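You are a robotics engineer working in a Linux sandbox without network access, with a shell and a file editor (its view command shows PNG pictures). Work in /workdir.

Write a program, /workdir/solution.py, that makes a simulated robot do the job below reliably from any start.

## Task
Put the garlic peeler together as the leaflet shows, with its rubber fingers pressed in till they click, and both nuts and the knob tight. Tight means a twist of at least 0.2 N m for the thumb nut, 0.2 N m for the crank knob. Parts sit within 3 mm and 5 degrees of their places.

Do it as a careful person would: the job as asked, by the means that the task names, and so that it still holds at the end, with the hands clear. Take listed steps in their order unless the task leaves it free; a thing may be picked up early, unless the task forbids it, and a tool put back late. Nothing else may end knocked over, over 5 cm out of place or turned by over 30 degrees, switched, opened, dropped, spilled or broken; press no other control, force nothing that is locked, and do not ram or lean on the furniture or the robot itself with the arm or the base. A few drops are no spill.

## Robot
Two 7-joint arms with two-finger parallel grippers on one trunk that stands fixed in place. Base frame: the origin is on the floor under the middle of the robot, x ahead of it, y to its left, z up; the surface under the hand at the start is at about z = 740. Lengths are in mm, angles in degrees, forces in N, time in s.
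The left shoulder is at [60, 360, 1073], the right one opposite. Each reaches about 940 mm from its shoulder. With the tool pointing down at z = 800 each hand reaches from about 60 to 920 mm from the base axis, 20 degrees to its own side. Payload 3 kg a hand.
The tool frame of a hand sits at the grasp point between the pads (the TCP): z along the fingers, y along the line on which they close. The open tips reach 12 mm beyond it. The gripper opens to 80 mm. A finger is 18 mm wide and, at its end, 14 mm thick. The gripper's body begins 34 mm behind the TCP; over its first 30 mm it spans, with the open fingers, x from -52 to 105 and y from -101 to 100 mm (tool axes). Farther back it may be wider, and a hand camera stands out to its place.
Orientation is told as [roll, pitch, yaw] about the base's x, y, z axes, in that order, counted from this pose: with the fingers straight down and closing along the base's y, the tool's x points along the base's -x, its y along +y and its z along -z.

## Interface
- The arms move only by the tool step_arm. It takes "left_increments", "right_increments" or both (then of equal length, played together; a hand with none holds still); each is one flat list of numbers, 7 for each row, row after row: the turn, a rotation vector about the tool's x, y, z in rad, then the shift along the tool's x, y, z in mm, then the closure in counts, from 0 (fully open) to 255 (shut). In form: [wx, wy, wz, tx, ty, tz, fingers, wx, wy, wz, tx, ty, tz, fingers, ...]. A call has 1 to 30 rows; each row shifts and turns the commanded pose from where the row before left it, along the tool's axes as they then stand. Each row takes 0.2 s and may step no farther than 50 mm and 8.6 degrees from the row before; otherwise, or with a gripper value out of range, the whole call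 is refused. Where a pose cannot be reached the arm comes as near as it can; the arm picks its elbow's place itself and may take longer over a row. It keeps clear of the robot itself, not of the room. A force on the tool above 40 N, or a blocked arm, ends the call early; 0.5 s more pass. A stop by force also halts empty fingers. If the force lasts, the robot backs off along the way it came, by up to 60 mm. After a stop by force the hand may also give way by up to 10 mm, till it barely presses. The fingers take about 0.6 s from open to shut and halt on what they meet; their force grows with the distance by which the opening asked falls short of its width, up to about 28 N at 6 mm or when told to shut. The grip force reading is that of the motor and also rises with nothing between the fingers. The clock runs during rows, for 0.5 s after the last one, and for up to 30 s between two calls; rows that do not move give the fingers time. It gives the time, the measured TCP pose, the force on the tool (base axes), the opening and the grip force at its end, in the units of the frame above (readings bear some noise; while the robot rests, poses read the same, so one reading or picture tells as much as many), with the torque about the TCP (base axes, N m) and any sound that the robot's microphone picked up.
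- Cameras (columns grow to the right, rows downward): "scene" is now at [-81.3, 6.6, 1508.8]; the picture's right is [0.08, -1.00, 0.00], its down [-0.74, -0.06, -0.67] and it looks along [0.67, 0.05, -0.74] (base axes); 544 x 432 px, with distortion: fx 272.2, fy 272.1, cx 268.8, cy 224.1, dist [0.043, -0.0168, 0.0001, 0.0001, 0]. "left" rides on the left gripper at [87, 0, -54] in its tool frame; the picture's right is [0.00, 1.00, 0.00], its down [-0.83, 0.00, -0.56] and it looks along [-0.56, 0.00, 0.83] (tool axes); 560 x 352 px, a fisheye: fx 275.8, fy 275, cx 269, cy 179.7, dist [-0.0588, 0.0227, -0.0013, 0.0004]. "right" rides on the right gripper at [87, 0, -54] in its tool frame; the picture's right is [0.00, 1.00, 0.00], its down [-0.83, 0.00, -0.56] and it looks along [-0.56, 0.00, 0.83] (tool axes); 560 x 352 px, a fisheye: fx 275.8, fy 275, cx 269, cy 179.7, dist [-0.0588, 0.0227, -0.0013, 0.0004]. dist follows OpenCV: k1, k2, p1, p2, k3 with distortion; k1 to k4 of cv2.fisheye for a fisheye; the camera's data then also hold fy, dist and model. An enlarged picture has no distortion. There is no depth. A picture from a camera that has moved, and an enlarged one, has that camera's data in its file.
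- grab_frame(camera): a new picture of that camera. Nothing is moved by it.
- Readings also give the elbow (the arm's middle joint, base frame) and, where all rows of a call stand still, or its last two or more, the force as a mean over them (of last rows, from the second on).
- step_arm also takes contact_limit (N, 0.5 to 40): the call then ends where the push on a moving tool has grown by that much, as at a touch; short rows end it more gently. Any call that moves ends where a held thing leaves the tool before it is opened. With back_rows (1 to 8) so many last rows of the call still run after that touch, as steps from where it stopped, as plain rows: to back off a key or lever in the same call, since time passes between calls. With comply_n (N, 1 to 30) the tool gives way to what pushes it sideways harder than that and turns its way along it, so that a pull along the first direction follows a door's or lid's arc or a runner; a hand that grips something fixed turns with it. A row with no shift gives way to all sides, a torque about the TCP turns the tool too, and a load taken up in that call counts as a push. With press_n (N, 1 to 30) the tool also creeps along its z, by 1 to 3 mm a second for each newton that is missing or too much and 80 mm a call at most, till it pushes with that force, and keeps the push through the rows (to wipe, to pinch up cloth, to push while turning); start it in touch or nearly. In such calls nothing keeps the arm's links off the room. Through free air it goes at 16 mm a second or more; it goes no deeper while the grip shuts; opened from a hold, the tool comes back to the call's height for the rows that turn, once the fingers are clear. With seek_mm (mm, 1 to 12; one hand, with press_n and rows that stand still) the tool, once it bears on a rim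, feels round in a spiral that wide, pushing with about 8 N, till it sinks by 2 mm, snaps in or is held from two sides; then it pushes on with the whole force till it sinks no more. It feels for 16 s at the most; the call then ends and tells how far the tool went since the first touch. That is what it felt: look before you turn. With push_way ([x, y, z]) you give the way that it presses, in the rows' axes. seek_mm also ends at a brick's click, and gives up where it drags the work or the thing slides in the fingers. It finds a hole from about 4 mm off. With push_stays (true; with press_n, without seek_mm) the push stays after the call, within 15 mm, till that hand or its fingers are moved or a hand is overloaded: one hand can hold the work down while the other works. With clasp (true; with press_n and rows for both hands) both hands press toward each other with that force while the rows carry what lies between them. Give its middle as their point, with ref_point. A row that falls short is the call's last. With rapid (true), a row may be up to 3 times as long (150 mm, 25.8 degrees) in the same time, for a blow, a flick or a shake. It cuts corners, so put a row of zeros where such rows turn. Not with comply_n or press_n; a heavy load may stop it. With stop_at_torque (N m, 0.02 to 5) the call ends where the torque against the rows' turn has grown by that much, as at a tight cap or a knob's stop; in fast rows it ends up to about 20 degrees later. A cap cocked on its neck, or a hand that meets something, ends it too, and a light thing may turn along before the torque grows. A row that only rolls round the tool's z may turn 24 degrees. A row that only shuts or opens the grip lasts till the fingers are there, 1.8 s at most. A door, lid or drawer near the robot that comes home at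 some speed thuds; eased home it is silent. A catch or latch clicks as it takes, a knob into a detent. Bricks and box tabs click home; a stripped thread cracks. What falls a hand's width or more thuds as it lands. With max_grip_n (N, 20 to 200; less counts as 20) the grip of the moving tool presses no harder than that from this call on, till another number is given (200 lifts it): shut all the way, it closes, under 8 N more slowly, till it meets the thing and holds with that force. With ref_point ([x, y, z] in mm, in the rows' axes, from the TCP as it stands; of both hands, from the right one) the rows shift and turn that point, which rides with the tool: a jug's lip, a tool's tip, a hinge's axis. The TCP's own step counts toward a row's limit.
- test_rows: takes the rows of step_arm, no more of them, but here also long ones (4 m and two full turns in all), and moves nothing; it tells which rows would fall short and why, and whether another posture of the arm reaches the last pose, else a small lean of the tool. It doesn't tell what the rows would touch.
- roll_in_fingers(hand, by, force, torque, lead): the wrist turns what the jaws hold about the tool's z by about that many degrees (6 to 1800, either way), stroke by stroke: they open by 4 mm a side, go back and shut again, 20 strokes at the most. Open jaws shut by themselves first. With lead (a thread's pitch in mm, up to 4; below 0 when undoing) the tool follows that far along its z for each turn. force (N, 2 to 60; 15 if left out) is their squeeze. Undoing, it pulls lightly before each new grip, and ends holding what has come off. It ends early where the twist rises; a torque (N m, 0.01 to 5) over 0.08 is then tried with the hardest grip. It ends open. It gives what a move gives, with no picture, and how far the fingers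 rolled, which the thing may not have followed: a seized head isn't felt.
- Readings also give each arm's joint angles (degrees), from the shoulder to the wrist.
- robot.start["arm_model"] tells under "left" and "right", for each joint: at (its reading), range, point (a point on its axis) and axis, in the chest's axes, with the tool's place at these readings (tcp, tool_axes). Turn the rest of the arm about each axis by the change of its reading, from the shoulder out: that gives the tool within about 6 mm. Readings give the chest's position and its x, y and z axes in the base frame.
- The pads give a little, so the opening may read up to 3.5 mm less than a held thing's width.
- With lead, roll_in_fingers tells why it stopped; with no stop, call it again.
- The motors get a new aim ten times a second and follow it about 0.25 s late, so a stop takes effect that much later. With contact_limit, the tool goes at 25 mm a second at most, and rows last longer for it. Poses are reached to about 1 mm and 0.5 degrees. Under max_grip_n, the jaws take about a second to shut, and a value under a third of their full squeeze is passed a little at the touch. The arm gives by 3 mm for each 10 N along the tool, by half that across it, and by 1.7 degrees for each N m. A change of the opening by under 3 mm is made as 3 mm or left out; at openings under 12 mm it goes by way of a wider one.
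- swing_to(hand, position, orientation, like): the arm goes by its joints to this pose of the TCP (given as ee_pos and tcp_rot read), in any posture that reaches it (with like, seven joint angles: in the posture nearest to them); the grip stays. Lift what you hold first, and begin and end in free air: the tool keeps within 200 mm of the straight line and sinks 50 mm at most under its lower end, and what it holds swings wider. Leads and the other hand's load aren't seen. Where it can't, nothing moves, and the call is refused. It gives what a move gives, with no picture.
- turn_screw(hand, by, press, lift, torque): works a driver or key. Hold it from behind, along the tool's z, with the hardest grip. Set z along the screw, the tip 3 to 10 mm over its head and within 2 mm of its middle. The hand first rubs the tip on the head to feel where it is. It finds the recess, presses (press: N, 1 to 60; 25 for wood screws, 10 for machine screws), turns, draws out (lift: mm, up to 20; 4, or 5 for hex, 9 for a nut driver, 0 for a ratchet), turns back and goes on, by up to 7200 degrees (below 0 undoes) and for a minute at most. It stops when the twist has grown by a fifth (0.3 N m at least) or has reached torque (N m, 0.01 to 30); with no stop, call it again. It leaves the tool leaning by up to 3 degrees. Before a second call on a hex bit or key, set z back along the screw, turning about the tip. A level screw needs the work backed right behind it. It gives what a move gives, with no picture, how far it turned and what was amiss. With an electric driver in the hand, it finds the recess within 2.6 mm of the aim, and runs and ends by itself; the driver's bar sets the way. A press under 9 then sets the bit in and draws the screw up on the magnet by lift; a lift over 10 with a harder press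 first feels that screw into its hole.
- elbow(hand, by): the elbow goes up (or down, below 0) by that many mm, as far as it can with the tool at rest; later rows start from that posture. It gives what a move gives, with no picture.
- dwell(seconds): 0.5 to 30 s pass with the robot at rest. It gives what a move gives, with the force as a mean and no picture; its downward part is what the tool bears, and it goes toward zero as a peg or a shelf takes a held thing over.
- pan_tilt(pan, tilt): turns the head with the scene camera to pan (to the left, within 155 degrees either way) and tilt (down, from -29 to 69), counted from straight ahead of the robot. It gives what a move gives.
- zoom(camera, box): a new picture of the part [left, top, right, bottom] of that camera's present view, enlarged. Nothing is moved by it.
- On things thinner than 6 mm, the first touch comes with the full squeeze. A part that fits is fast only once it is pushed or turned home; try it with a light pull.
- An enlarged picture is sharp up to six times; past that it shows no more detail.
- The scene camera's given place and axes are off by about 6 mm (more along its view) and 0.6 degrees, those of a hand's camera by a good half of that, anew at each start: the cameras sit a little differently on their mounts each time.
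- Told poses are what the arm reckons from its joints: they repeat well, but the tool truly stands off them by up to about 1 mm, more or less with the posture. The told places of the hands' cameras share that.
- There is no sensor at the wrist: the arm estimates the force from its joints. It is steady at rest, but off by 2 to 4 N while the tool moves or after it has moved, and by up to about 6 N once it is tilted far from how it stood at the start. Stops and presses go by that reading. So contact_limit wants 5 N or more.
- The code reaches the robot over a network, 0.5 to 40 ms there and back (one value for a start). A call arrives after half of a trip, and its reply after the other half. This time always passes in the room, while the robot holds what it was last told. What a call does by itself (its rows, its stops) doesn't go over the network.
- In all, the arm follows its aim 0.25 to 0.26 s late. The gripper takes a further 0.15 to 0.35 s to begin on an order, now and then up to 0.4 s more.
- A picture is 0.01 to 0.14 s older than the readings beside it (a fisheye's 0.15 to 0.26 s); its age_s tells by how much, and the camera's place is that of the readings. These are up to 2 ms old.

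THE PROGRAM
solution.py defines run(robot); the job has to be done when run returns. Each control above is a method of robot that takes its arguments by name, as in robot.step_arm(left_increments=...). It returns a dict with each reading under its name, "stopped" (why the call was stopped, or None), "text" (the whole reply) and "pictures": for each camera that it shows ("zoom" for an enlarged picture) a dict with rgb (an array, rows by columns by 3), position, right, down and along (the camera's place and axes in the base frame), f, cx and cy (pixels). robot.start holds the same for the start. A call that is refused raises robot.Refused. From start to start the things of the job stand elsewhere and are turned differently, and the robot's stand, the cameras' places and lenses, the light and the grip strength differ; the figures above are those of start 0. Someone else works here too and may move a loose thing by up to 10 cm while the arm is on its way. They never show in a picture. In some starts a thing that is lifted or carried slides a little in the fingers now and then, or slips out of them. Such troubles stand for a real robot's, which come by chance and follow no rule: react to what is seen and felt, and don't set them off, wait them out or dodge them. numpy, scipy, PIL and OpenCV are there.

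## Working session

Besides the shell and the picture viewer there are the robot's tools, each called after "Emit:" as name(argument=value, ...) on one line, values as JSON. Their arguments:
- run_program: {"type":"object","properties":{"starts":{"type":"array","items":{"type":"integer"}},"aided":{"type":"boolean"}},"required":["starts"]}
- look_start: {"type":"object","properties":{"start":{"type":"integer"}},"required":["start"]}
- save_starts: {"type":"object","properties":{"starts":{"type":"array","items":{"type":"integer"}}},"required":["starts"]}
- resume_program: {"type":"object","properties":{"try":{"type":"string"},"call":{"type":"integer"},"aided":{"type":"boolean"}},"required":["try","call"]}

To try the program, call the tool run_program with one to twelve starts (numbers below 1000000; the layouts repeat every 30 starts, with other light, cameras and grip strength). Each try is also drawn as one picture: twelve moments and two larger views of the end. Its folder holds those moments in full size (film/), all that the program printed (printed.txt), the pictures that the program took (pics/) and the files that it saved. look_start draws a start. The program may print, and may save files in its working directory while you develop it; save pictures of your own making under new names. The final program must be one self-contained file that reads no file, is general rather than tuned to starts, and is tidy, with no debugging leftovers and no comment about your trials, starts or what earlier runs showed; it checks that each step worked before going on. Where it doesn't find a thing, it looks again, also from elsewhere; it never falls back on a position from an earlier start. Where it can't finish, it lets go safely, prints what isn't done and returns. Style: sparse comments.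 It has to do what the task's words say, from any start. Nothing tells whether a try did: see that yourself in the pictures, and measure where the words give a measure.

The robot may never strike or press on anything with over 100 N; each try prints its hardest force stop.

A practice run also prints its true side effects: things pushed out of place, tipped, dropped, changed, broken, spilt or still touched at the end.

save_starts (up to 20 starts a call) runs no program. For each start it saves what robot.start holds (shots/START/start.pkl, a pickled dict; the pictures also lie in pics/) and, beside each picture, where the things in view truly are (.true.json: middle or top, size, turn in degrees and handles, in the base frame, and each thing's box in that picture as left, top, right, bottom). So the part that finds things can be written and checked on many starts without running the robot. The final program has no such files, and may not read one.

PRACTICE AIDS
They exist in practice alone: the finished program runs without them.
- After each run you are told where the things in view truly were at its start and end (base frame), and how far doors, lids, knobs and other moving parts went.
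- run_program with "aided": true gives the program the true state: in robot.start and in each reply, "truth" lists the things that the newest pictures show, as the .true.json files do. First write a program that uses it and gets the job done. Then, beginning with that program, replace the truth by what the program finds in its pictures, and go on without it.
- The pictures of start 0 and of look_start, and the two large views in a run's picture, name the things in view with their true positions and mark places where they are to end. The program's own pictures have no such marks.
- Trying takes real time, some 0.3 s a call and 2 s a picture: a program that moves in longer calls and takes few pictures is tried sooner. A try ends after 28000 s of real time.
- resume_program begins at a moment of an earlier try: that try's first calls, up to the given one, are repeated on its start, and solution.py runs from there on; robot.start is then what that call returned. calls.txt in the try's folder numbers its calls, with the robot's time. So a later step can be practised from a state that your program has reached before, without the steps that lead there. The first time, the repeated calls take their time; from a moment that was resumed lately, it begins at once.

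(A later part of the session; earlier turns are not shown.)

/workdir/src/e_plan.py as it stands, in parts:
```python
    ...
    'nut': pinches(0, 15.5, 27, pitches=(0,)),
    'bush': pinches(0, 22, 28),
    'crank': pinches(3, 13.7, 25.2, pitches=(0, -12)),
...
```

```bash
cd /workdir; cat src/f_job.py src/g_steps.py
```

```text
# ---------------------------------------------------------------- the job

COUNTS = {'finger': 6, 'nut': 2}
FOUND = 0.4
# what a part sits on, its height over that, how far over its place it first meets something, and is clear of all
SEATS = {
    'pan': ('base', 14, 11, 34),
    'rotor': ('base', 25, 17, 24),
    'finger': ('rotor', 2, 8, 14),
    'shaft': ('rotor', 20.5, 14.1, 30),
    'drum': ('base', 18.5, 18, 124),
    'bar': ('base', 92, 24, 48),
    'nut': ('base', 102, 14, 22),
    'bush': ('shaft', 46.5, 28, 48),
    'crank': ('shaft', 64.5, 11, 30),
    'knob': ('shaft', 74.5, 13, 22),
}


class Workbench(Cell):
    """Finding, taking and putting down."""

    def scene_views(self):
        for arm in self.arms:
            arm.park()
        self.call('pan_tilt', pan=3, tilt=50)
        self.call('dwell', seconds=0.5)
        whole = View(self.robot.grab_frame(camera='scene')['pictures']['scene'], self.scene)
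        views = []
        for xs in ((190, 560), (540, 980)):
            for ys in ((-660, -180), (-200, 280), (260, 740)):
                uv = whole.project([(x, y, z) for x in xs for y in ys for z in (TABLE, TABLE + 60)])
                low, high = np.maximum(uv.min(0) - 2, 0), np.minimum(uv.max(0) + 2, whole.rgb.shape[1::-1])
                views.append(View(self.zoom(self.scene, low, high), self.scene))
        return views

    def take_stock(self, views):
        """Renews what is known of the loose things."""
        chart = Chart(views)
        self.top = chart
        self.things = [thing for thing in self.things if thing.fitted]
        self.things += filter(None, [chart.leaflet()])
        for thing in self.things:
            chart.account(thing)
        for kind in PATCHES:
            for _ in range(COUNTS.get(kind, 1) - len(self.all(kind))):
                thing = chart.find(kind)
                if thing:
                    thing.riders = [part for part in belongings(thing) if not self.all(part.kind)]
                    self.things += [thing] + thing.riders

    def first(self, kind):
        if not self.all(kind):
            raise Trouble(f'the {kind} is not to be seen')
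        return self.all(kind)[0]

    def get_bearings(self):
        """Finds everything, and the errors in the three cameras' mounts."""
        views = self.scene_views()
        self.take_stock(views)
        marks = sorted([self.first('rotor'), self.first('block')], key=lambda thing: -thing.place[1])
        marks.append(self.first('base'))
        seen = [(self.top.clearest(thing.place), thing.shape, thing.pose) for thing in marks]
        for arm, thing in zip(self.arms, marks):
            self.calibrate_hand(arm, thing)
            if arm.sign * marks[2].place[1] >= 0:
                self.measure(arm, marks[2], facing(0), span=35)
            arm.park()
        misfit, _ = calibrate(self.scene, seen, [thing.pose for thing in marks])
        if misfit > 4:
            raise Trouble('the cameras disagree')
        self.take_stock(views)

    def calibrate_hand(self, arm, thing):
        sightings = []
        azimuth = arm.coordinates(thing.pose @ facing(0))[1]
        for yaw, pitch in ((60, 0), (0, 25), (-30, 0), (-120, 0)):
            tool = facing(azimuth + yaw * arm.sign, pitch)
            eye = tool @ arm.eye
            tool = shift(*(thing.place - eye[:3, 3] - (140 + 1.3 * thing.shape.radius) * eye[:3, 2])) @ tool
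            if arm.strain(tool) < np.inf and arm.room(tool) > 25:
                arm.travel(tool)
                view, _ = arm.look(apply(thing.pose, thing.shape.points), 14 if sightings else 35, thing)
                T, share = locate(view, thing.shape, thing.pose, 14 if sightings else 35, 6, (9, 9, 9, 1, 1, 3))
                if share < FOUND:
                    raise Lost(thing, 'is not where it was')
                thing.move(resting(thing.kind, *T[:2, 3], bearing(T[:, 0])))
                sightings.append((view, thing.shape, T))
        misfit, T = calibrate(arm.camera, sightings)
        if len(sightings) < 3 or misfit > 1.5:
            raise Trouble(f'the {arm.side} camera could not be checked')
        thing.move(T)

    def spot(self, arm, thing, span, sweep, shape=None, offset=np.eye(4), earlier=None):
        """Looks at a thing from where the hand is; an earlier view adds the height."""
        shape = shape or thing.shape
        T = thing.pose @ offset
        view, _ = arm.look(apply(T, shape.points), span + 4, thing)
        twist = 3.0 if shape.period or thing.kind == 'finger' else 0.01
        frame = shift(*apply(T, shape.centre))
        slack = (6, 6, 1, 0.01, 0.01, twist)
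        tries = [T]
        if thing.kind == 'finger' and not thing.fitted and not earlier:
            tries.append(T @ LYING @ turn('z', 180) @ inv(LYING))
        U, share = max((locate(view, shape, U, span, sweep * (twist > 1), slack) for U in tries), key=lambda f: f[1])
        if share < FOUND:
            raise Lost(thing, 'is not where it was')
        if earlier and norm(apply(U, shape.centre)[:2] - frame[:2, 3]) < 2.5:
            U, _ = refine([earlier, view], shape, U, frame, (6, 6, 3, 0.01, 0.01, twist), 1.5)
        thing.move(U @ inv(offset))
        return view

    def measure(self, arm, thing, tool, span=12, shape=None, offset=np.eye(4)):
        shape = shape or thing.shape
        arm.travel(viewpoint(arm, tool, thing, shape, thing.pose @ offset))
        return self.spot(arm, thing, span, 30 if shape.period == 60 else 14, shape, offset)

    def take(self, thing, planner):
        """Lifts a thing as the planner says, once it has been seen from close by."""
        plan = planner()
        arm = plan.arm
        arm.other.park()
        arm.open(plan.grip.width + PLAY, wait=False)
        view = self.measure(arm, thing, plan.pose @ plan.grip.tool)
        plan = planner()
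        if plan.arm is not arm:
            return self.take(thing, planner)
        thing.pose = plan.pose
        arm.open(plan.grip.width + PLAY, wait=False)
        rise = apply(thing.pose, thing.cloud)[:, 2].max() + 26 - (thing.pose @ plan.grip.tool)[2, 3]
        arm.travel(shift(z=max(rise, 36)) @ thing.pose @ plan.grip.tool)
        self.spot(arm, thing, 5, 5, earlier=view)
        tool = thing.pose @ plan.grip.tool
        arm.glide(shift(z=max(rise, 36) - 10) @ tool)
        arm.trim(shift(z=max(rise, 36) - 10) @ tool)
        if not arm.slide((0, 0, tool[2, 3] - arm.pose[2, 3]), 5, contact_limit=9):
            arm.slide((0, 0, 60))
            raise Lost(thing, 'could not be reached')
        arm.hold = inv(arm.pose) @ thing.pose
        arm.shut()
        if abs(arm.width - plan.grip.width) > 4.5:
            self.let_go(arm, plan.grip.width + PLAY)
            raise Lost(thing, 'was not gripped')
        for other in self.things:
            other.riders = [rider for rider in other.riders if rider is not thing]
        thing.riders = []
        arm.load = thing
        arm.slide((0, 0, 25), 6, 0)
        arm.slide((0, 0, 20), 10, 3)
        self.check_hold(arm)
        return plan

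    def let_go(self, arm, opening, rise=60):
        if arm.load:
            arm.load.pose = arm.pose @ arm.hold
        arm.open(opening)
        arm.slide((0, 0, 20), 7, 0)
        arm.slide((0, 0, rise - 20))

    def check_hold(self, arm):
        """Sees how the part sits in the fingers."""
        thing = arm.load
        view, tool = arm.look(apply(arm.pose @ arm.hold, thing.shape.points), 8, thing)
        twist = 3.0 if thing.shape.period or thing.kind == 'finger' else 1.0
        T, share = locate(view, thing.shape, tool @ arm.hold, 3, 3, (3, 2, 0.3, 1, 2, twist), tool)
        if share < FOUND:
            raise Trouble(f'the {thing.kind} is not seen in the hand')
        arm.hold = inv(tool) @ T

    def lower(self, arm, goal, contact, force=9, beyond=1.5):
        """Lowers the load into its place; returns how far over it the load has stopped."""
        tool = goal @ inv(arm.hold)
        tip = arm.hold[:3, 3]
        arm.glide(shift(z=contact + 3.5) @ tool, 8)
        arm.trim(shift(z=contact + 3.5) @ tool, tip)
        arm.slide((0, 0, tool[2, 3] - beyond - arm.pose[2, 3]), 1.5, contact_limit=force)
        return apply(arm.pose, tip)[2] - goal[2, 3]

    def set_aside(self, thing, usable):
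        """Moves a thing to a free place from which it can be used."""
        grips = SHIFTING_GRIPS.get(thing.kind, GRIPS[thing.kind])
        pose, middle = thing.pose, (thing.cloud.min(0) + thing.cloud.max(0)) / 2
        size = norm(thing.cloud - middle, axis=1).max()
        spots = []
        for x in range(300, 720, 20):
            for y in range(-400, 401, 20):
                around = np.vstack([ring(r, TABLE + 10, x, y) for r in (1, size / 2, size, size + 12)])
                gap = self.gap(around, [thing])
                if gap > 3 and self.top.on_table(around):
                    spots.append((np.hypot(x - 480, y) / 400 + np.hypot(*(pose[:2, 3] - (x, y))) / 800 - gap / 40, x, y))
        for _, x, y in sorted(spots)[:80]:
            for yaw in (0, 45, -45, 90, -90):
                T = resting(thing.kind, x, y, yaw)
                thing.pose = T = shift(*((x, y) - apply(T, middle)[:2])) @ T
                then = usable()
                thing.pose = pose
                goals = turned(T, SYMMETRY[thing.kind])
                if then and then.cost < 1.5 and choose(self.arms, thing, goals, grips):
                    plan = self.take(thing, lambda: required(choose(self.arms, thing, goals, grips), thing))
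                    return self.put_down(plan.arm, plan.goal)
        raise Trouble(f'the {thing.kind} is out of reach')

    def put_down(self, arm, goal):
        arm.travel(shift(z=30) @ goal @ inv(arm.hold))
        self.check_hold(arm)
        self.lower(arm, goal, 2, beyond=1)
        self.let_go(arm, arm.width + PLAY)


def required(plan, thing):
    if not plan:
        raise Trouble(f'the {thing.kind} is out of reach')
    return plan


class Assembly(Workbench):
    """The steps of the leaflet."""

    def goals(self, kind):
        """The poses that a part of this kind may take next."""
        seat = self.first(SEATS[kind][0])
        T = seat.pose @ shift(z=SEATS[kind][1])
        if kind in ('finger', 'nut'):
            places = [T @ shift(*p) for p in (ROTOR_HOLES if kind == 'finger' else ((POST, 0), (-POST, 0)))]
            taken = [thing.place for thing in self.all(kind) if thing.fitted]
            places = [U for U in places if all(norm(U[:2, 3] - p[:2]) > 15 for p in taken)]
            return turned(max(places, key=lambda U: U[0, 3]), 20)
        return turned(T, {'crank': 60, 'knob': 20}.get(kind, SYMMETRY[kind]))

    def sight_seat(self, arm, kind, goal):
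        """Measures what the part is to sit on; returns the goal as corrected."""
        seat = self.first(SEATS[kind][0])
        relative = inv(seat.pose) @ goal
        tool = goal @ inv(arm.hold)
        view = self.measure(arm, seat, tool)
        if kind in ('pan', 'rotor'):
            view = self.measure(arm, seat, tool, 4, SHAPES['boss'])
        if kind == 'nut':
            view = self.measure(arm, seat, tool, 4, SHAPES['stud'], shift(relative[0, 3]))
        return seat.pose @ relative

    def planner(self, thing):
        if thing.kind != 'finger':
            return choose(self.arms, thing, self.goals(thing.kind), GRIPS[thing.kind], SEATS[thing.kind][3] + 20)
        givers = [arm.other for arm in self.arms if self.pressing(arm)[0] < np.inf]
        return choose(givers, thing, None, GRIPS['finger'])

    def pressing(self, arm):
        return easiest(arm, self.goals('finger'), UPRIGHT_FINGER, rise=60)

    def fetch(self, kind):
        loose = [thing for thing in self.all(kind) if not thing.fitted]
        if not loose:
            raise Trouble(f'a {kind} is not to be seen')
        plans = [self.planner(thing) for thing in loose]
        plan, thing = min(zip(plans, loose), key=lambda pair: pair[0].cost if pair[0] else np.inf)
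        if not plan:
            self.set_aside(thing, lambda: self.planner(thing))
        plan = self.take(thing, lambda: required(self.planner(thing), thing))
        if kind == 'finger':
            self.hand_over(plan.arm)
            return plan.arm.other, self.pressing(plan.arm.other)[1]
        return plan.arm, plan.goal

    def hand_over(self, giver):
        """Passes a finger to the other hand, which takes it from behind so that it can press it in."""
        taker, thing = giver.other, giver.load
        for z, x in [(z, x) for z in range(830, 980, 30) for x in (470, 430, 510)]:
            offer = shift(x, 0, z) @ facing(-90 * giver.sign, -45)
            reach = offer @ giver.hold @ UPRIGHT_FINGER.tool
            if giver.room(offer) > 15 and self.clearance(reach, 30, [thing]) > 15:
                break
        giver.travel(offer)
        self.check_hold(giver)
        thing.pose = giver.pose @ giver.hold
        reach = thing.pose @ UPRIGHT_FINGER.tool
        taker.open(28, wait=False)
        taker.travel(reach @ shift(z=-130))
        views = []
        for back in ((-45, 0, -70), (0, 0, -30)):
            taker.glide(reach @ shift(*back), 30)
            views.append(taker.look(apply(thing.pose, thing.shape.points), 8, thing)[0])
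            thing.pose, share = locate(views[-1], thing.shape, thing.pose, 4, 0, (3, 3, 1.5, 1, 1, 0.01), reach)
            if share < FOUND:
                raise Trouble('the finger is not seen by the other hand')
        thing.pose, _ = refine(views, thing.shape, thing.pose, reach, (3, 3, 3, 2, 2, 0.01), 1.5)
        reach = thing.pose @ UPRIGHT_FINGER.tool
        taker.glide(reach @ shift(z=-22))
        taker.trim(reach @ shift(z=-22))
        if not taker.slide(reach[:3, 3] - taker.pose[:3, 3], 4, contact_limit=8):
            raise Trouble('the hands met')
        taker.hold = inv(taker.pose) @ thing.pose
        taker.shut()
        if taker.width < 8:
            raise Trouble('the other hand missed the finger')
        giver.open(28)
        taker.load = thing
        giver.slide(-giver.pose[:3, 2] * 30, 8, 0)
        giver.slide(-giver.pose[:3, 2] * 90, 40, 0)
        giver.park()
        self.check_hold(taker)

    def fit(self, kind):
        arm, goal = self.fetch(kind)
        thing = arm.load
        seat, _, contact, clear = SEATS[kind]
        goal = self.sight_seat(arm, kind, goal)
        arm.travel(shift(z=clear) @ goal @ inv(arm.hold))
        self.check_hold(arm)
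        arm.glide(shift(z=clear) @ goal @ inv(arm.hold))
        if kind == 'finger':
            left = self.lower(arm, goal, contact, 30, 8)
        elif kind in ('nut', 'knob'):
            left = self.lower(arm, goal, contact)
        else:
            left = self.lower(arm, goal, contact)
        print(kind, 'left', left, arm.read('force'))
        if left > 3.5 and kind not in ('nut', 'knob', 'drum'):
            way = [float(v) for v in -arm.pose[2, :3]]
            if True:
                arm.play([], 3, press_n=10, seek_mm=3, push_way=way)
            else:
                arm.play([], 10, press_n=8, comply_n=2, push_way=way)
            arm.aim = arm.pose
            print('then', (arm.pose @ arm.hold)[:3, 3] - goal[:3, 3], angle_between(arm.pose @ arm.hold, goal))
        if kind in ('nut', 'knob'):
            arm.load = None
            for _ in range(3):
                self.call('roll_in_fingers', hand=arm.side, by=900, force=20, torque=0.35, lead=1.5)
                print(self.reading['stopped'], arm.read('moment'), arm.read('tcp_rot'))
                if self.reading['stopped']:
                    break
            arm.aim = arm.pose
            thing.pose = goal
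        self.let_go(arm, arm.girth + PLAY + 2)
        thing.pose = goal
        thing.fitted = True
        self.first(seat).riders.append(thing)
        self.first('base').fitted = True
        self.measure(arm, thing, arm.pose, 5)
        thing.pose = goal


UPRIGHT_FINGER = Grip(shift(z=35) @ turn('x', 180), 14, 0)
STEPS = ['pan', 'rotor'] + ['finger'] * 6 + ['shaft', 'drum', 'bar', 'nut', 'nut', 'bush', 'crank', 'knob']


def run(robot):
    job = Assembly(robot)
    job.get_bearings()
    for kind in STEPS:
        job.fit(kind)
```

```bash
cd /workdir; ls dev runs; cat dev/mk.py; cat dev/hooks.py 2>/dev/null; cat dev/truth.py; cat dev/ov.py; cat /tmp/x1.py /tmp/k2.py
```

```text
dev:
cal0.pkl
e1.py
e2.py
e3.py
e4.py
e5.py
hook.py
mk.py
mk.sh
mount0.pkl
ov.py
pf.py
pf2.py
truth.py
tv.py
vis0.py
xlib.py

runs:
002_start0
003_start0
004_start0
005_start0
006_start0
007_start0
007_start13
007_start14
007_start15
007_start16
007_start17
007_start18
007_start2
007_start3
007_start6
007_start7
007_start8
008_start0
009_start0
010_start0
011_start0
012_start0
013_start0
014_start0
015_start0
016_start0
017_start0
018_start0
import sys,glob,json
# usage: mk.py final | mk.py LAST [statefile] [v]
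src=''.join(open(f).read() for f in sorted(glob.glob('/workdir/src/[a-z]_*.py')))
a=sys.argv[1:]
if a[0]!='final':
    st=next((json.load(open(x)) for x in a if x.endswith('.json')),None)
    for x in a:
        if x.startswith('from='): st['step']=int(x[5:])
    src+=open('/workdir/dev/hook.py').read()+'\nLAST=%d\nVERBOSE=%s\nSTATE=%r\n'%(int(a[0]),'v' in a,st)
    for x in a:
        if x.endswith('.py'): src+=open(x).read()
    if st: print('resume call',st['call'])
open('/workdir/solution.py','w').write(src); compile(src,'solution.py','exec')
import glob,pickle,json,time,sys
exec(''.join(open(f).read() for f in sorted(glob.glob('/workdir/src/[a-z]_*.py'))))
np.set_printoptions(suppress=True,precision=1,linewidth=170)
NAMES={'peeler base':'base','skin pan':'pan','peeler rotor':'rotor','drive shaft':'shaft','peeling drum':'drum','bearing bar':'bar','brass bush':'bush','peeler crank':'crank','rubber finger':'finger','thumb nut':'nut'}
def surveyed(s):
    class R: start=pickle.load(open(f'/workdir/shots/{s}/start.pkl','rb'))
    job=Assembly(R()); f=f'/tmp/sv{s}.pkl'
    import os
    if os.path.exists(f):
        th,tab=pickle.load(open(f,'rb')); job.things=[Thing(k,p) for k,p in th]; job.top=Chart.__new__(Chart); job.top.table=tab
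    else:
        P=pickle.load(open(f'/workdir/runs/007_start{s}/pics.pkl','rb')); job.take_stock([View(p,job.scene) for p in P[1:]])
        pickle.dump(([(t.kind,t.pose) for t in job.things],job.top.table),open(f,'wb'))
    return job
def load(run,k):
    st,name,T,span,sweep,slack,frame,U=pickle.load(open(sorted(glob.glob('/workdir/runs/%s*/o/%03d.pkl'%(run,k)))[0],'rb'))
    v=View.__new__(View); v.__dict__.update(st); c=Camera(st['camera'][0]); c.mount=st['camera'][1]; v.camera=c
    v.rgb=cv2.imdecode(st['rgb'],1); v.image=cv2.GaussianBlur(v.rgb.astype(np.float32),(0,0),1.0)
    return v,name,T,span,sweep,slack,frame,U
def state(path,s):
    class R: start=pickle.load(open(f'/workdir/shots/{s}/start.pkl','rb'))
    st=json.load(open(path)); job=Assembly(R())
    job.things=[Thing(k,np.array(p)) for k,p,f,r in st['things']]
    for t,(k,p,f,r) in zip(job.things,st['things']): t.fitted=f; t.riders=[job.things[i] for i in r]
    job.top=Chart.__new__(Chart); job.top.table=np.zeros(Chart.SIZE[::-1],np.uint8); cv2.fillConvexPoly(job.top.table,np.array(st['table'],np.int32),1)
    return job
import sys,glob; sys.path[:0]=['/workdir']
from mont import mont
d=sorted(glob.glob('/workdir/runs/%s*'%sys.argv[1]))[0]; ks=[]
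for x in sys.argv[2:]:
    a,_,b=x.partition('-'); ks+=range(int(a),int(b or a)+1)
cols=2 if len(ks)<=4 else 3 if len(ks)<=6 else 4 if len(ks)<=12 else 5
mont('/workdir/v/a.png',['%s/o/%03d.jpg'%(d,k) for k in ks],cols,min(1,1500/560/cols))

STEPS[11:13]=[]
_fit=Assembly.fit
def fit(self,kind):
    b=self.first('base'); b.pose=flat(*b.place[:2],739.6,bearing(b.pose[:,0]))
    Z=dict(pan=14,rotor=25,shaft=45.5,drum=18.5,bar=92,bush=92,crank=110,finger=27)
    for t in self.things:
        if t.fitted and t.kind in Z:
            t.pose=t.pose.copy(); t.pose[2,3]=739.6+Z[t.kind]
            if t.kind!='finger': t.pose[:2,3]=b.place[:2]
    _fit(self,kind)
Assembly.fit=fit
import glob,pickle,json,time,sys
exec(''.join(open(f).read() for f in sorted(glob.glob('/workdir/src/[a-z]_*.py'))))
np.set_printoptions(suppress=True,precision=1)
for s in map(int,sys.argv[1:]):
    class R: start=pickle.load(open(f'shots/{s}/start.pkl','rb'))
    job=Assembly(R()); P=pickle.load(open(f'runs/007_start{s}/pics.pkl','rb'))
    job.take_stock([View(p,job.scene) for p in P[1:]]); out=[];t0=time.time()
    for kind in STEPS:
        loose=[t for t in job.all(kind) if not t.fitted]; plans=[job.planner(t) for t in loose]
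        plan,thing=min(zip(plans,loose),key=lambda p:p[0].cost if p[0] else np.inf)
        if len(sys.argv)==2: print(kind,[p and (p.arm.side,round(p.cost,2)) for p in plans],flush=True)
        if not plan:
            rec=[]
            job.take=lambda th,pl:pl()
            def pd(arm,goal): thing.pose=goal; rec.append('RELAY(%s>%s)'%(arm.side[0],goal[:2,3].round()))
            job.put_down=pd; p0=thing.place[:2].round()
            try: job.set_aside(thing,lambda:job.planner(thing))
            except Trouble as e: out.append('FAIL %s %s'%(kind,p0)); thing.fitted=True; thing.pose=job.goals(kind)[0]; continue
            out+=[str(p0)]+rec; plan=job.planner(thing)
        out.append('%s:%s%.1f'%(kind,plan.arm.side[0],plan.cost))
        for o in job.things: o.riders=[r for r in o.riders if r is not thing]
        thing.pose=job.pressing(plan.arm.other)[1] if kind=='finger' else plan.goal; thing.fitted=True
    print(s,'%.0fs'%(time.time()-t0),' '.join(out))
```

View /workdir/start0/pics/000_scene.png

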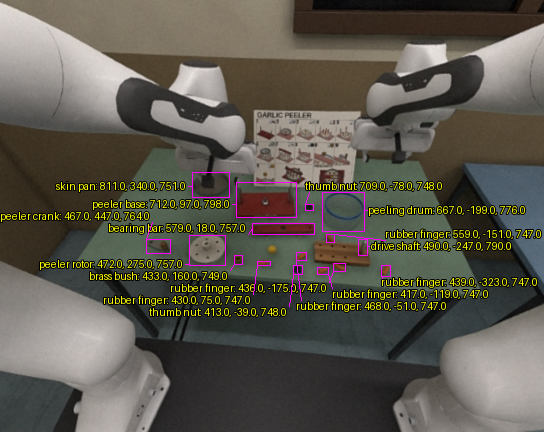

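```bash
cd /workdir; cat dev/hook.py; ls v | head -50; ls runs/018_start0 runs/011_start0; cat runs/018_start0/printed.txt | tail -30
```

```text
# ======== DEV HOOKS
import os, pickle, json, time, traceback
np.set_printoptions(suppress=True, linewidth=160, precision=2)
class _D: n=0; k=0; t0=time.time(); job=None; truth=None
def _desc(T): return '%s yaw %.1f lean %.1f'%(T[:3,3].round(1),bearing(T[:,2] if 60<lean(T)<120 else T[:,0]),lean(T))
def _name(shape): return next((k for k,s in SHAPES.items() if s is shape),'?')
class _Robot:
    def __init__(s,r): s.r=r; s.start=r.start; s.Refused=r.Refused; _D.truth=r.start.get('truth')
    def __getattr__(s,name):
        def f(**a):
            out=getattr(s.r,name)(**a); _D.n+=1
            if out.get('truth'): _D.truth=out['truth']
            if name in('zoom','grab_frame'): return out
            h=a.get('hand') or ('left' if 'left_increments' in a else 'right')
            extra=[l for l in out['text'].split('\n') if not l.startswith(('t:','left','right','chest','head pan'))]
            opts={k:v for k,v in a.items() if 'increments' not in k}
            if VERBOSE or extra or out['stopped'] or (opts and name!='pan_tilt'):
                e=(np.array(out[h+'_ee_pos'])-_D.job.arms[h=='right'].aim[:3,3]).round(1).tolist() if _D.job else ''
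                print(('  #%d t%.0f %s %s %s p%s e%s F%s w%.1f %s %s'%(_D.n,out['t'],name.replace('step_arm',''),h[0],opts or '',out[h+'_ee_pos'],e,np.round(out[h+'_force']).astype(int).tolist(),out[h+'_grip_width'],np.round(out[h+'_joint angles']).astype(int).tolist() if VERBOSE and len(a.get(h+'_increments',''))>70 and not opts or name in('elbow','swing_to','roll_in_fingers') else '',' | '.join(extra))).replace(', ',' '))
            return out
        return f
def _save(view,shape,T,T0,label):
    im=np.clip(view.rgb*1.3,0,255).astype(np.uint8)
    for u in view.outline(shape,T,200)[1]: cv2.circle(im,(int(u[0]*8),int(u[1]*8)),8,(0,255,255),-1,cv2.LINE_AA,3)
    cv2.putText(im,label,(4,16),0,.55,(255,255,255),2); cv2.putText(im,label,(4,16),0,.55,(0,0,0),1)
    os.makedirs('o',exist_ok=True); cv2.imwrite('o/%03d.jpg'%_D.k,im[...,::-1])
_locate=locate
def locate(view,shape,T,span,sweep,slack,frame=None):
    U,share=_locate(view,shape,T,span,sweep,slack,frame)
    if view.camera.name!='scene':
        _D.k+=1; F=shift(*apply(T,shape.centre)) if frame is None else frame
        d=inv(F)@U@inv(T)@F; who=traceback.extract_stack()[-2].name.strip('<>')
        if who=='genexpr': who='spot'
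        _save(view,shape,U,T,'%d %s %s %s %.2f'%(_D.k,view.camera.name,who,_name(shape),share))
        st=dict(view.__dict__); st.pop('image'); st['camera']=(view.camera.name,view.camera.mount); st['rgb']=cv2.imencode('.png',view.rgb)[1]
        pickle.dump((st,_name(shape),T,span,sweep,slack,frame,U),open('o/%03d.pkl'%_D.k,'wb'))
        print('  [%d] %s %s %s share %.2f d%s r%s -> %s'%(_D.k,view.camera.name[0],who,_name(shape),share,d[:3,3].round(1),Rotation.from_matrix(d[:3,:3]).as_rotvec(degrees=True).round(1),_desc(U)))
    return U,share
_refine=refine
def refine(views,shape,T,frame,slack,reach):
    U,share=_refine(views,shape,T,frame,slack,reach)
    if len(views)>1: print('      both %.2f d%s -> %s'%(share,(inv(frame)@U@inv(T)@frame)[:3,3].round(1),_desc(U)))
    return U,share
_calibrate=calibrate
def calibrate(camera,sightings,known=None):
    r=_calibrate(camera,sightings,known); m=camera.mount
    print('  calib',camera.name,'misfit %.2f'%r[0],m[:3,3],Rotation.from_matrix(m[:3,:3]).as_rotvec(degrees=True),_desc(r[1])); return r
def _dump(job,step):
    th=job.things
    st=dict(step=step,call=_D.n,things=[(t.kind,t.pose.tolist(),t.fitted,[th.index(r) for r in t.riders if r in th]) for t in th],scene=job.scene.mount.tolist(),
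        arms=[(a.camera.mount.tolist(),a.eye.tolist(),a.counts,a.parked,a.home.tolist()) for a in job.arms],table=cv2.convexHull(cv2.findNonZero(job.top.table)).tolist(),
        start={k:job.robot.start[k] for k in('arm_model','chest position')},lens=[{k:np.array(v).tolist() for k,v in a.lens.items() if k!='rgb'} for a in job.arms])
    json.dump(st,open('state%02d.json'%step,'w'))
def _load(robot,st):
    robot.start=dict(robot.start); robot.start.update(st['start'])
    robot.start['pictures']={s:dict(l,rgb=np.zeros((352,560,3),np.uint8)) for s,l in zip(('left','right'),st['lens'])}
    job=Assembly(robot); _D.n=st['call']
    job.things=[Thing(k,np.array(p)) for k,p,f,r in st['things']]
    for t,(k,p,f,r) in zip(job.things,st['things']): t.fitted=f; t.riders=[job.things[i] for i in r]
    job.scene.mount=np.array(st['scene'])
    for a,(m,e,c,p,h) in zip(job.arms,st['arms']): a.camera.mount=np.array(m); a.eyes=[np.array(e)]*20; a.counts=c; a.parked=p; a.home=np.array(h)
    job.top=Chart.__new__(Chart); job.top.table=np.zeros(Chart.SIZE[::-1],np.uint8); cv2.fillConvexPoly(job.top.table,np.array(st['table'],np.int32),1)
    return job
import builtins
_log=open('log.txt','w')
def print(*a,**k):
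    builtins.print(*a,file=_log,flush=True)
    if not str(a[0]).startswith(('  ','things','==')): builtins.print(*a)
def run(robot):
    robot=_Robot(robot)
    try:
        if STATE: job=_D.job=_load(robot,STATE)
        else:
            job=_D.job=Assembly(robot); job.get_bearings()
            print('things',[(t.kind,t.place.round().astype(int).tolist()[:2]) for t in job.things])
        for i in range(STATE['step'] if STATE else 0,LAST):
            _dump(job,i); print('== step',i,STEPS[i],'call',_D.n,'t %.0f'%job.reading['t'],'real %.0f'%(time.time()-_D.t0))
            job.fit(STEPS[i])
        _dump(job,LAST)
    except Exception:
        print(traceback.format_exc()[-900:])
a.png
b.png
c.png
runs/011_start0:
calls.txt
film
film.png
log.txt
o
pics
printed.txt
solution.py
state08.json
state09.json

runs/018_start0:
calls.txt
film
film.png
log.txt
o
pics
printed.txt
solution.py
state09.json
state10.json
state11.json
drum left 0.39715557454599093 [-0.7, -2.4, 2.7]
bar left 11.205807861219455 [-0.8, -0.1, -0.6]
then [-0.12  0.53  1.21] 0.6069365034336097
Traceback (most recent call last):
  File "solution.py", line 1446, in run
    job.fit(STEPS[i])
    ~~~~~~~^^^^^^^^^^
  File "solution.py", line 1464, in fit
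    _fit(self,kind)
    ~~~~^^^^^^^^^^^
  File "solution.py", line 1318, in fit
    arm, goal = self.fetch(kind)
                ~~~~~~~~~~^^^^^^
  File "solution.py", line 1272, in fetch
    self.set_aside(thing, lambda: self.planner(thing))
    ~~~~~~~~~~~~~~^^^^^^^^^^^^^^^^^^^^^^^^^^^^^^^^^^^^
  File "solution.py", line 1215, in set_aside
    raise Trouble(f'the {thing.kind} is out of reach')
<run_path>.Trouble: the bush is out of reach
```

```bash
cd /workdir; sed -i "s/'bush': pinches(0, 22, 28)/'bush': pinches(0, 23.7, 28)/" src/e_plan.py; python dev/mk.py 14 runs/011_start0/state09.json /tmp/x1.py; ls runs/00*/pics | head -40
```

```text
resume call 226
runs/002_start0/pics:
000_left.json
000_left.png
000_right.json
000_right.png
000_scene.json
000_scene.png
001_zoom.json
001_zoom.png
002_zoom.json
002_zoom.png
003_zoom.json
003_zoom.png
004_zoom.json
004_zoom.png
005_zoom.json
005_zoom.png
006_zoom.json
006_zoom.png
007_zoom.json
007_zoom.png

runs/003_start0/pics:
000_left.json
000_left.png
000_right.json
000_right.png
000_scene.json
000_scene.png
004_left.json
004_left.png
005_zoom.json
005_zoom.png
006_zoom.json
006_zoom.png
007_zoom.json
007_zoom.png
008_zoom.json
008_zoom.png
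009_zoom.json
```

Emit:
resume_program(try="011_start0", call=226)

```text
start 0: the program ran to its end; ended at 458 s after 47 calls; force stops 0; side effects: none; picture: runs/019_start0/film.png
truly, at the start (base frame, mm): peeler base middle [712.0, 97.0, 798.0], turned -83.0 degrees; skin pan middle [811.0, 340.0, 751.0], turned -99.0 degrees; peeler rotor middle [472.0, 275.0, 757.0], turned -104.0 degrees; drive shaft middle [490.0, -247.0, 790.0], turned -90.0 degrees; peeling drum middle [667.0, -199.0, 776.0], turned -91.0 degrees; bearing bar middle [579.0, 18.0, 757.0], turned -83.0 degrees; brass bush middle [433.0, 160.0, 749.0], turned 70.0 degrees; peeler crank middle [467.0, 447.0, 764.0], turned -112.0 degrees; rubber finger middle [439.0, -323.0, 747.0], turned 146.0 degrees; rubber finger middle [436.0, -175.0, 747.0], turned -114.0 degrees; rubber finger middle [417.0, -119.0, 747.0], turned -59.0 degrees; rubber finger middle [430.0, 75.0, 747.0], turned 100.0 degrees; rubber finger middle [468.0, -51.0, 747.0], turned -46.0 degrees; rubber finger middle [559.0, -151.0, 747.0], turned -143.0 degrees; thumb nut middle [413.0, -39.0, 748.0], turned 113.0 degrees; thumb nut middle [709.0, -78.0, 748.0], turned 127.0 degrees
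truly, at the end (base frame, mm): peeler base middle [712.0, 97.0, 798.0], turned -83.0 degrees; skin pan middle [712.0, 97.0, 766.0], turned -87.0 degrees; peeler rotor middle [712.0, 97.0, 782.0], turned -84.0 degrees; drive shaft middle [712.0, 97.0, 830.0], turned -24.0 degrees; peeling drum middle [713.0, 97.0, 794.0], turned -27.0 degrees; bearing bar middle [567.0, 76.0, 757.0], turned -77.0 degrees; brass bush middle [433.0, 160.0, 749.0], turned 70.0 degrees; peeler crank middle [467.0, 447.0, 764.0], turned -112.0 degrees; rubber finger middle [439.0, -323.0, 747.0], turned 146.0 degrees; rubber finger middle [436.0, -175.0, 747.0], turned -114.0 degrees; rubber finger middle [417.0, -119.0, 747.0], turned -59.0 degrees; rubber finger middle [745.0, 121.0, 787.0], turned -105.0 degrees; rubber finger middle [749.0, 81.0, 788.0], turned -58.0 degrees; rubber finger middle [559.0, -151.0, 747.0], turned -143.0 degrees; thumb nut middle [413.0, -39.0, 748.0], turned 113.0 degrees; thumb nut middle [709.0, -78.0, 748.0], turned 127.0 degrees
drum left 1.0404613913575531 [0.4, -0.3, 4.2]
Traceback (most recent call last):
  File "solution.py", line 1446, in run
    job.fit(STEPS[i])
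    ~~~~~~~^^^^^^^^^^
  File "solution.py", line 1464, in fit
    _fit(self,kind)
    ~~~~^^^^^^^^^^^
  File "solution.py", line 1321, in fit
    goal = self.sight_seat(arm, kind, goal)
  File "solution.py", line 1249, in sight_seat
    view = self.measure(arm, seat, tool)
  File "solution.py", line 1129, in measure
    arm.travel(viewpoint(arm, tool, thing, shape, thing.pose @ offset))
    ~~~~~~~~~~^^^^^^^^^^^^^^^^^^^^^^^^^^^^^^^^^^^^^^^^^^^^^^^^^^^^^^^^^
  File "solution.py", line 854, in travel
    if not self.play(path, 3):
           ~~~~~~~~~^^^^^^^^^
  File "solution.py", line 790, in play
    self.check_load()
    ~~~~~~~~~~~~~~~^^
  File "solution.py", line 798, in check_load
    raise Lost(thing, 'slipped out of the fingers')
<run_path>.Lost: the bar slipped out of the fingers
```

```bash
cd /workdir; cat runs/019_start0/log.txt | head -40; tail -15 runs/019_start0/calls.txt | cut -c1-220
```

```text
== step 9 drum call 226 t 369 real 0
  #227 t374 elbow l {'hand': 'left' 'by': 400} p[732.6 68.6 907.9] e[0.4 0.2 -0.2] F[0 0 0] w27.6 [41 44 -24 81 20 57 -38] 
  #229 t381 elbow r {'hand': 'right' 'by': 400} p[248.2 -699.1 1100.1] e[0.1 0.3 0.2] F[1 0 1] w28.0 [-163 68 124 139 -50 93 14] 
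  [1] r spot drum share 0.97 d[0.  0.1 1.1] r[-0. -0.  0.] -> [ 667.2 -199.3  741.2] yaw 2.8 lean 0.0
  #232 t390 elbow r {'hand': 'right' 'by': 400} p[642.7 -100.1 889.3] e[-1.2 0.1 -0.5] F[-1 0 2] w17.1 [20 56 19 61 -35 106 -22] 
  [2] r spot drum share 1.00 d[-0.2  0.1 -0.1] r[ 0. -0.  0.] -> [ 667.  -199.2  741.1] yaw 62.8 lean 0.0
      both 0.98 d[ 0.1 -0.   0. ] -> [ 667.1 -199.2  741.1] yaw 62.8 lean 0.0
  #239 t398  r {'contact_limit': 9} p[607.2 -169.0 812.4] e[-0.4 -0.4 0.2] F[1 1 2] w17.1  
  [3] r check_hold drum share 1.00 d[1.4 1.2 0.1] r[-0.5  0.1  0.3] -> [ 665.5 -200.7  786.5] yaw 62.2 lean 0.3
  [4] r spot base share 0.82 d[ 1.3 -0.3  0.2] r[ 0.  -0.  -0.1] -> [712.6  96.5 739.8] yaw 96.9 lean 0.0
  [5] r check_hold drum share 0.97 d[-1.3 -0.1  0. ] r[-0.4  0.1  0.9] -> [714.3  95.5 882.3] yaw 125.8 lean 0.4
  #252 t422  r {'contact_limit': 9} p[660.1 56.8 830.4] e[-0.2 -0.2 2.0] F[0 0 4] w3.5  
drum left 1.0404613913575531 [0.4, -0.3, 4.2]
  [6] r spot drum share 0.91 d[ 0.6 -0.1  0.9] r[ 0. -0. -0.] -> [713.2  96.4 759.2] yaw 126.9 lean 0.0
== step 10 bar call 257 t 427 real 69
  #260 t437 elbow l {'hand': 'left' 'by': 400} p[250.7 699.4 1101.6] e[0.7 -0.6 1.6] F[-1 0 0] w27.6 [-36 -32 -22 143 -12 68 -20] 
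  [7] l spot bar share 0.92 d[-0.1  0.7  0.8] r[0.  0.  0.1] -> [578.2  18.8 752.8] yaw 97.0 lean 0.0
  [8] l spot bar share 0.91 d[-0.  -0.4 -0.3] r[-0. -0. -0.] -> [578.1  18.4 752.5] yaw -83.0 lean 0.0
      both 0.90 d[ 0.   0.1 -0.1] -> [578.1  18.5 752.4] yaw -83.0 lean 0.0
  #267 t451  l {'contact_limit': 9} p[581.1 -0.9 767.5] e[0.2 0.4 0.0] F[-3 -2 0] w49.3  
  [9] l check_hold bar share 0.93 d[0.1 0.8 0.1] r[ 0.2  0.2 -0.2] -> [578.6  19.  796.9] yaw -82.8 lean 0.4
  #273 t458  l  p[588.3 74.1 1001.1] e[-2.0 -22.9 -58.8] F[-1 1 -2] w0.0  heard: thud | stopped in row 7 (left hand): the held thing left the tool; the commanded pose is now the measured one
Traceback (most recent call last):
  File "solution.py", line 1446, in run
    job.fit(STEPS[i])
    ~~~~~~~^^^^^^^^^^
  File "solution.py", line 1464, in fit
    _fit(self,kind)
    ~~~~^^^^^^^^^^^
  File "solution.py", line 1321, in fit
    goal = self.sight_seat(arm, kind, goal)
  File "solution.py", line 1249, in sight_seat
    view = self.measure(arm, seat, tool)
  File "solution.py", line 1129, in measure
    arm.travel(viewpoint(arm, tool, thing, shape, thing.pose @ offset))
    ~~~~~~~~~~^^^^^^^^^^^^^^^^^^^^^^^^^^^^^^^^^^^^^^^^^^^^^^^^^^^^^^^^^
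  File "solution.py", line 854, in travel
    if not self.play(path, 3):
           ~~~~~~~~~^^^^^^^^^
  File "solution.py", line 790, in play
259 435.8 s step_arm
260 437.3 s elbow
261 443.5 s step_arm
262 443.5 s zoom
263 445.8 s step_arm
264 445.8 s zoom
265 447.3 s step_arm
266 448.5 s step_arm
267 450.6 s step_arm
268 452.3 s step_arm
269 453.2 s step_arm
270 454.7 s step_arm
271 456.5 s step_arm
272 456.5 s zoom
273 458.4 s step_arm
```

View /workdir/runs/019_start0/film.png

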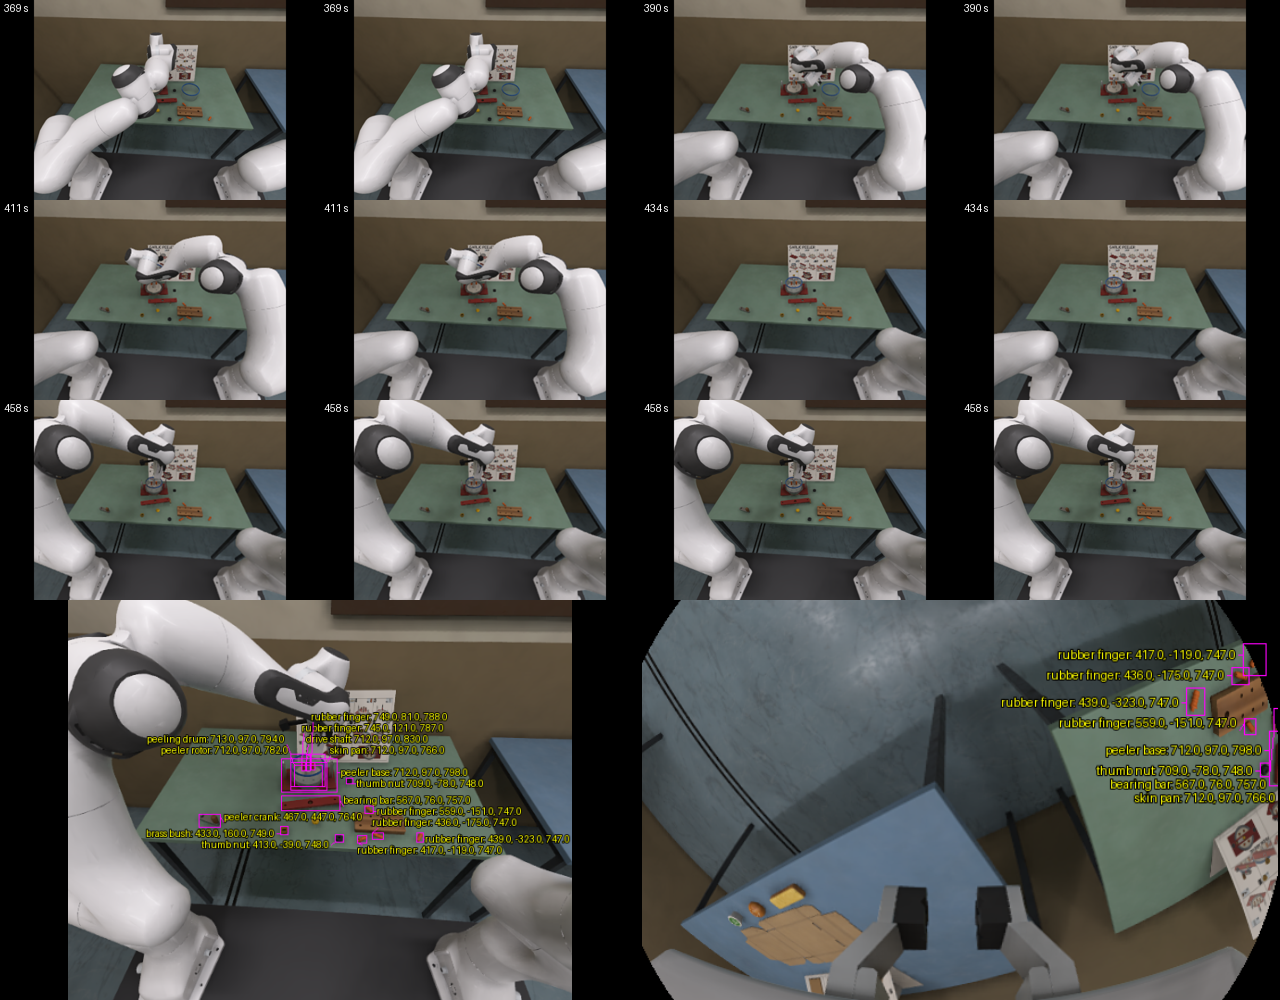

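```bash
cd /workdir; python dev/mk.py 14 runs/018_start0/state11.json /tmp/x1.py
```

```text
resume call 282
```

Emit:
resume_program(try="018_start0", call=282)

```text
start 0: the program ran to its end; ended at 799 s after 83 calls; force stops 0; side effects: none; picture: runs/020_start0/film.png
truly, at the start (base frame, mm): peeler base middle [712.0, 97.0, 798.0], turned -83.0 degrees; skin pan middle [811.0, 340.0, 751.0], turned -99.0 degrees; peeler rotor middle [472.0, 275.0, 757.0], turned -104.0 degrees; drive shaft middle [490.0, -247.0, 790.0], turned -90.0 degrees; peeling drum middle [667.0, -199.0, 776.0], turned -91.0 degrees; bearing bar middle [579.0, 18.0, 757.0], turned -83.0 degrees; brass bush middle [433.0, 160.0, 749.0], turned 70.0 degrees; peeler crank middle [467.0, 447.0, 764.0], turned -112.0 degrees; rubber finger middle [439.0, -323.0, 747.0], turned 146.0 degrees; rubber finger middle [436.0, -175.0, 747.0], turned -114.0 degrees; rubber finger middle [417.0, -119.0, 747.0], turned -59.0 degrees; rubber finger middle [430.0, 75.0, 747.0], turned 100.0 degrees; rubber finger middle [468.0, -51.0, 747.0], turned -46.0 degrees; rubber finger middle [559.0, -151.0, 747.0], turned -143.0 degrees; thumb nut middle [413.0, -39.0, 748.0], turned 113.0 degrees; thumb nut middle [709.0, -78.0, 748.0], turned 127.0 degrees
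truly, at the end (base frame, mm): peeler base middle [712.0, 97.0, 798.0], turned -83.0 degrees; skin pan middle [712.0, 97.0, 766.0], turned -87.0 degrees; peeler rotor middle [712.0, 97.0, 782.0], turned -156.0 degrees; drive shaft middle [711.0, 97.0, 830.0], turned -101.0 degrees; peeling drum middle [713.0, 97.0, 794.0], turned -26.0 degrees; bearing bar middle [712.0, 97.0, 837.0], turned -83.0 degrees; brass bush middle [711.0, 97.0, 842.0], turned 61.0 degrees; peeler crank middle [679.0, 86.0, 873.0], turned -161.0 degrees; rubber finger middle [439.0, -323.0, 747.0], turned 146.0 degrees; rubber finger middle [436.0, -175.0, 747.0], turned -114.0 degrees; rubber finger middle [417.0, -119.0, 747.0], turned -59.0 degrees; rubber finger middle [745.0, 73.0, 787.0], turned -177.0 degrees; rubber finger middle [708.0, 56.0, 788.0], turned -130.0 degrees; rubber finger middle [559.0, -151.0, 747.0], turned -143.0 degrees; thumb nut middle [413.0, -39.0, 748.0], turned 113.0 degrees; thumb nut middle [709.0, -78.0, 748.0], turned 127.0 degrees
bush left 5.557968006172587 [-2.3, -1.7, -0.4]
then [1.09 0.49 1.46] 1.093516029542441
crank left 12.204562030383727 [-1.8, -0.7, 2.0]
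then [-0.6  -2.36  1.5 ] 0.06477534173099303
knob left 9.8309253769404 [-2.6, -2.1, 2.8]
None [0.2, -0.39, -0.07] [0.0, -0.8, -84.4]
None [0.15, -0.11, 0.0] [-0.5, -1.3, -84.4]
None [-0.09, -0.41, -0.01] [-0.6, -1.1, -84.5]
```

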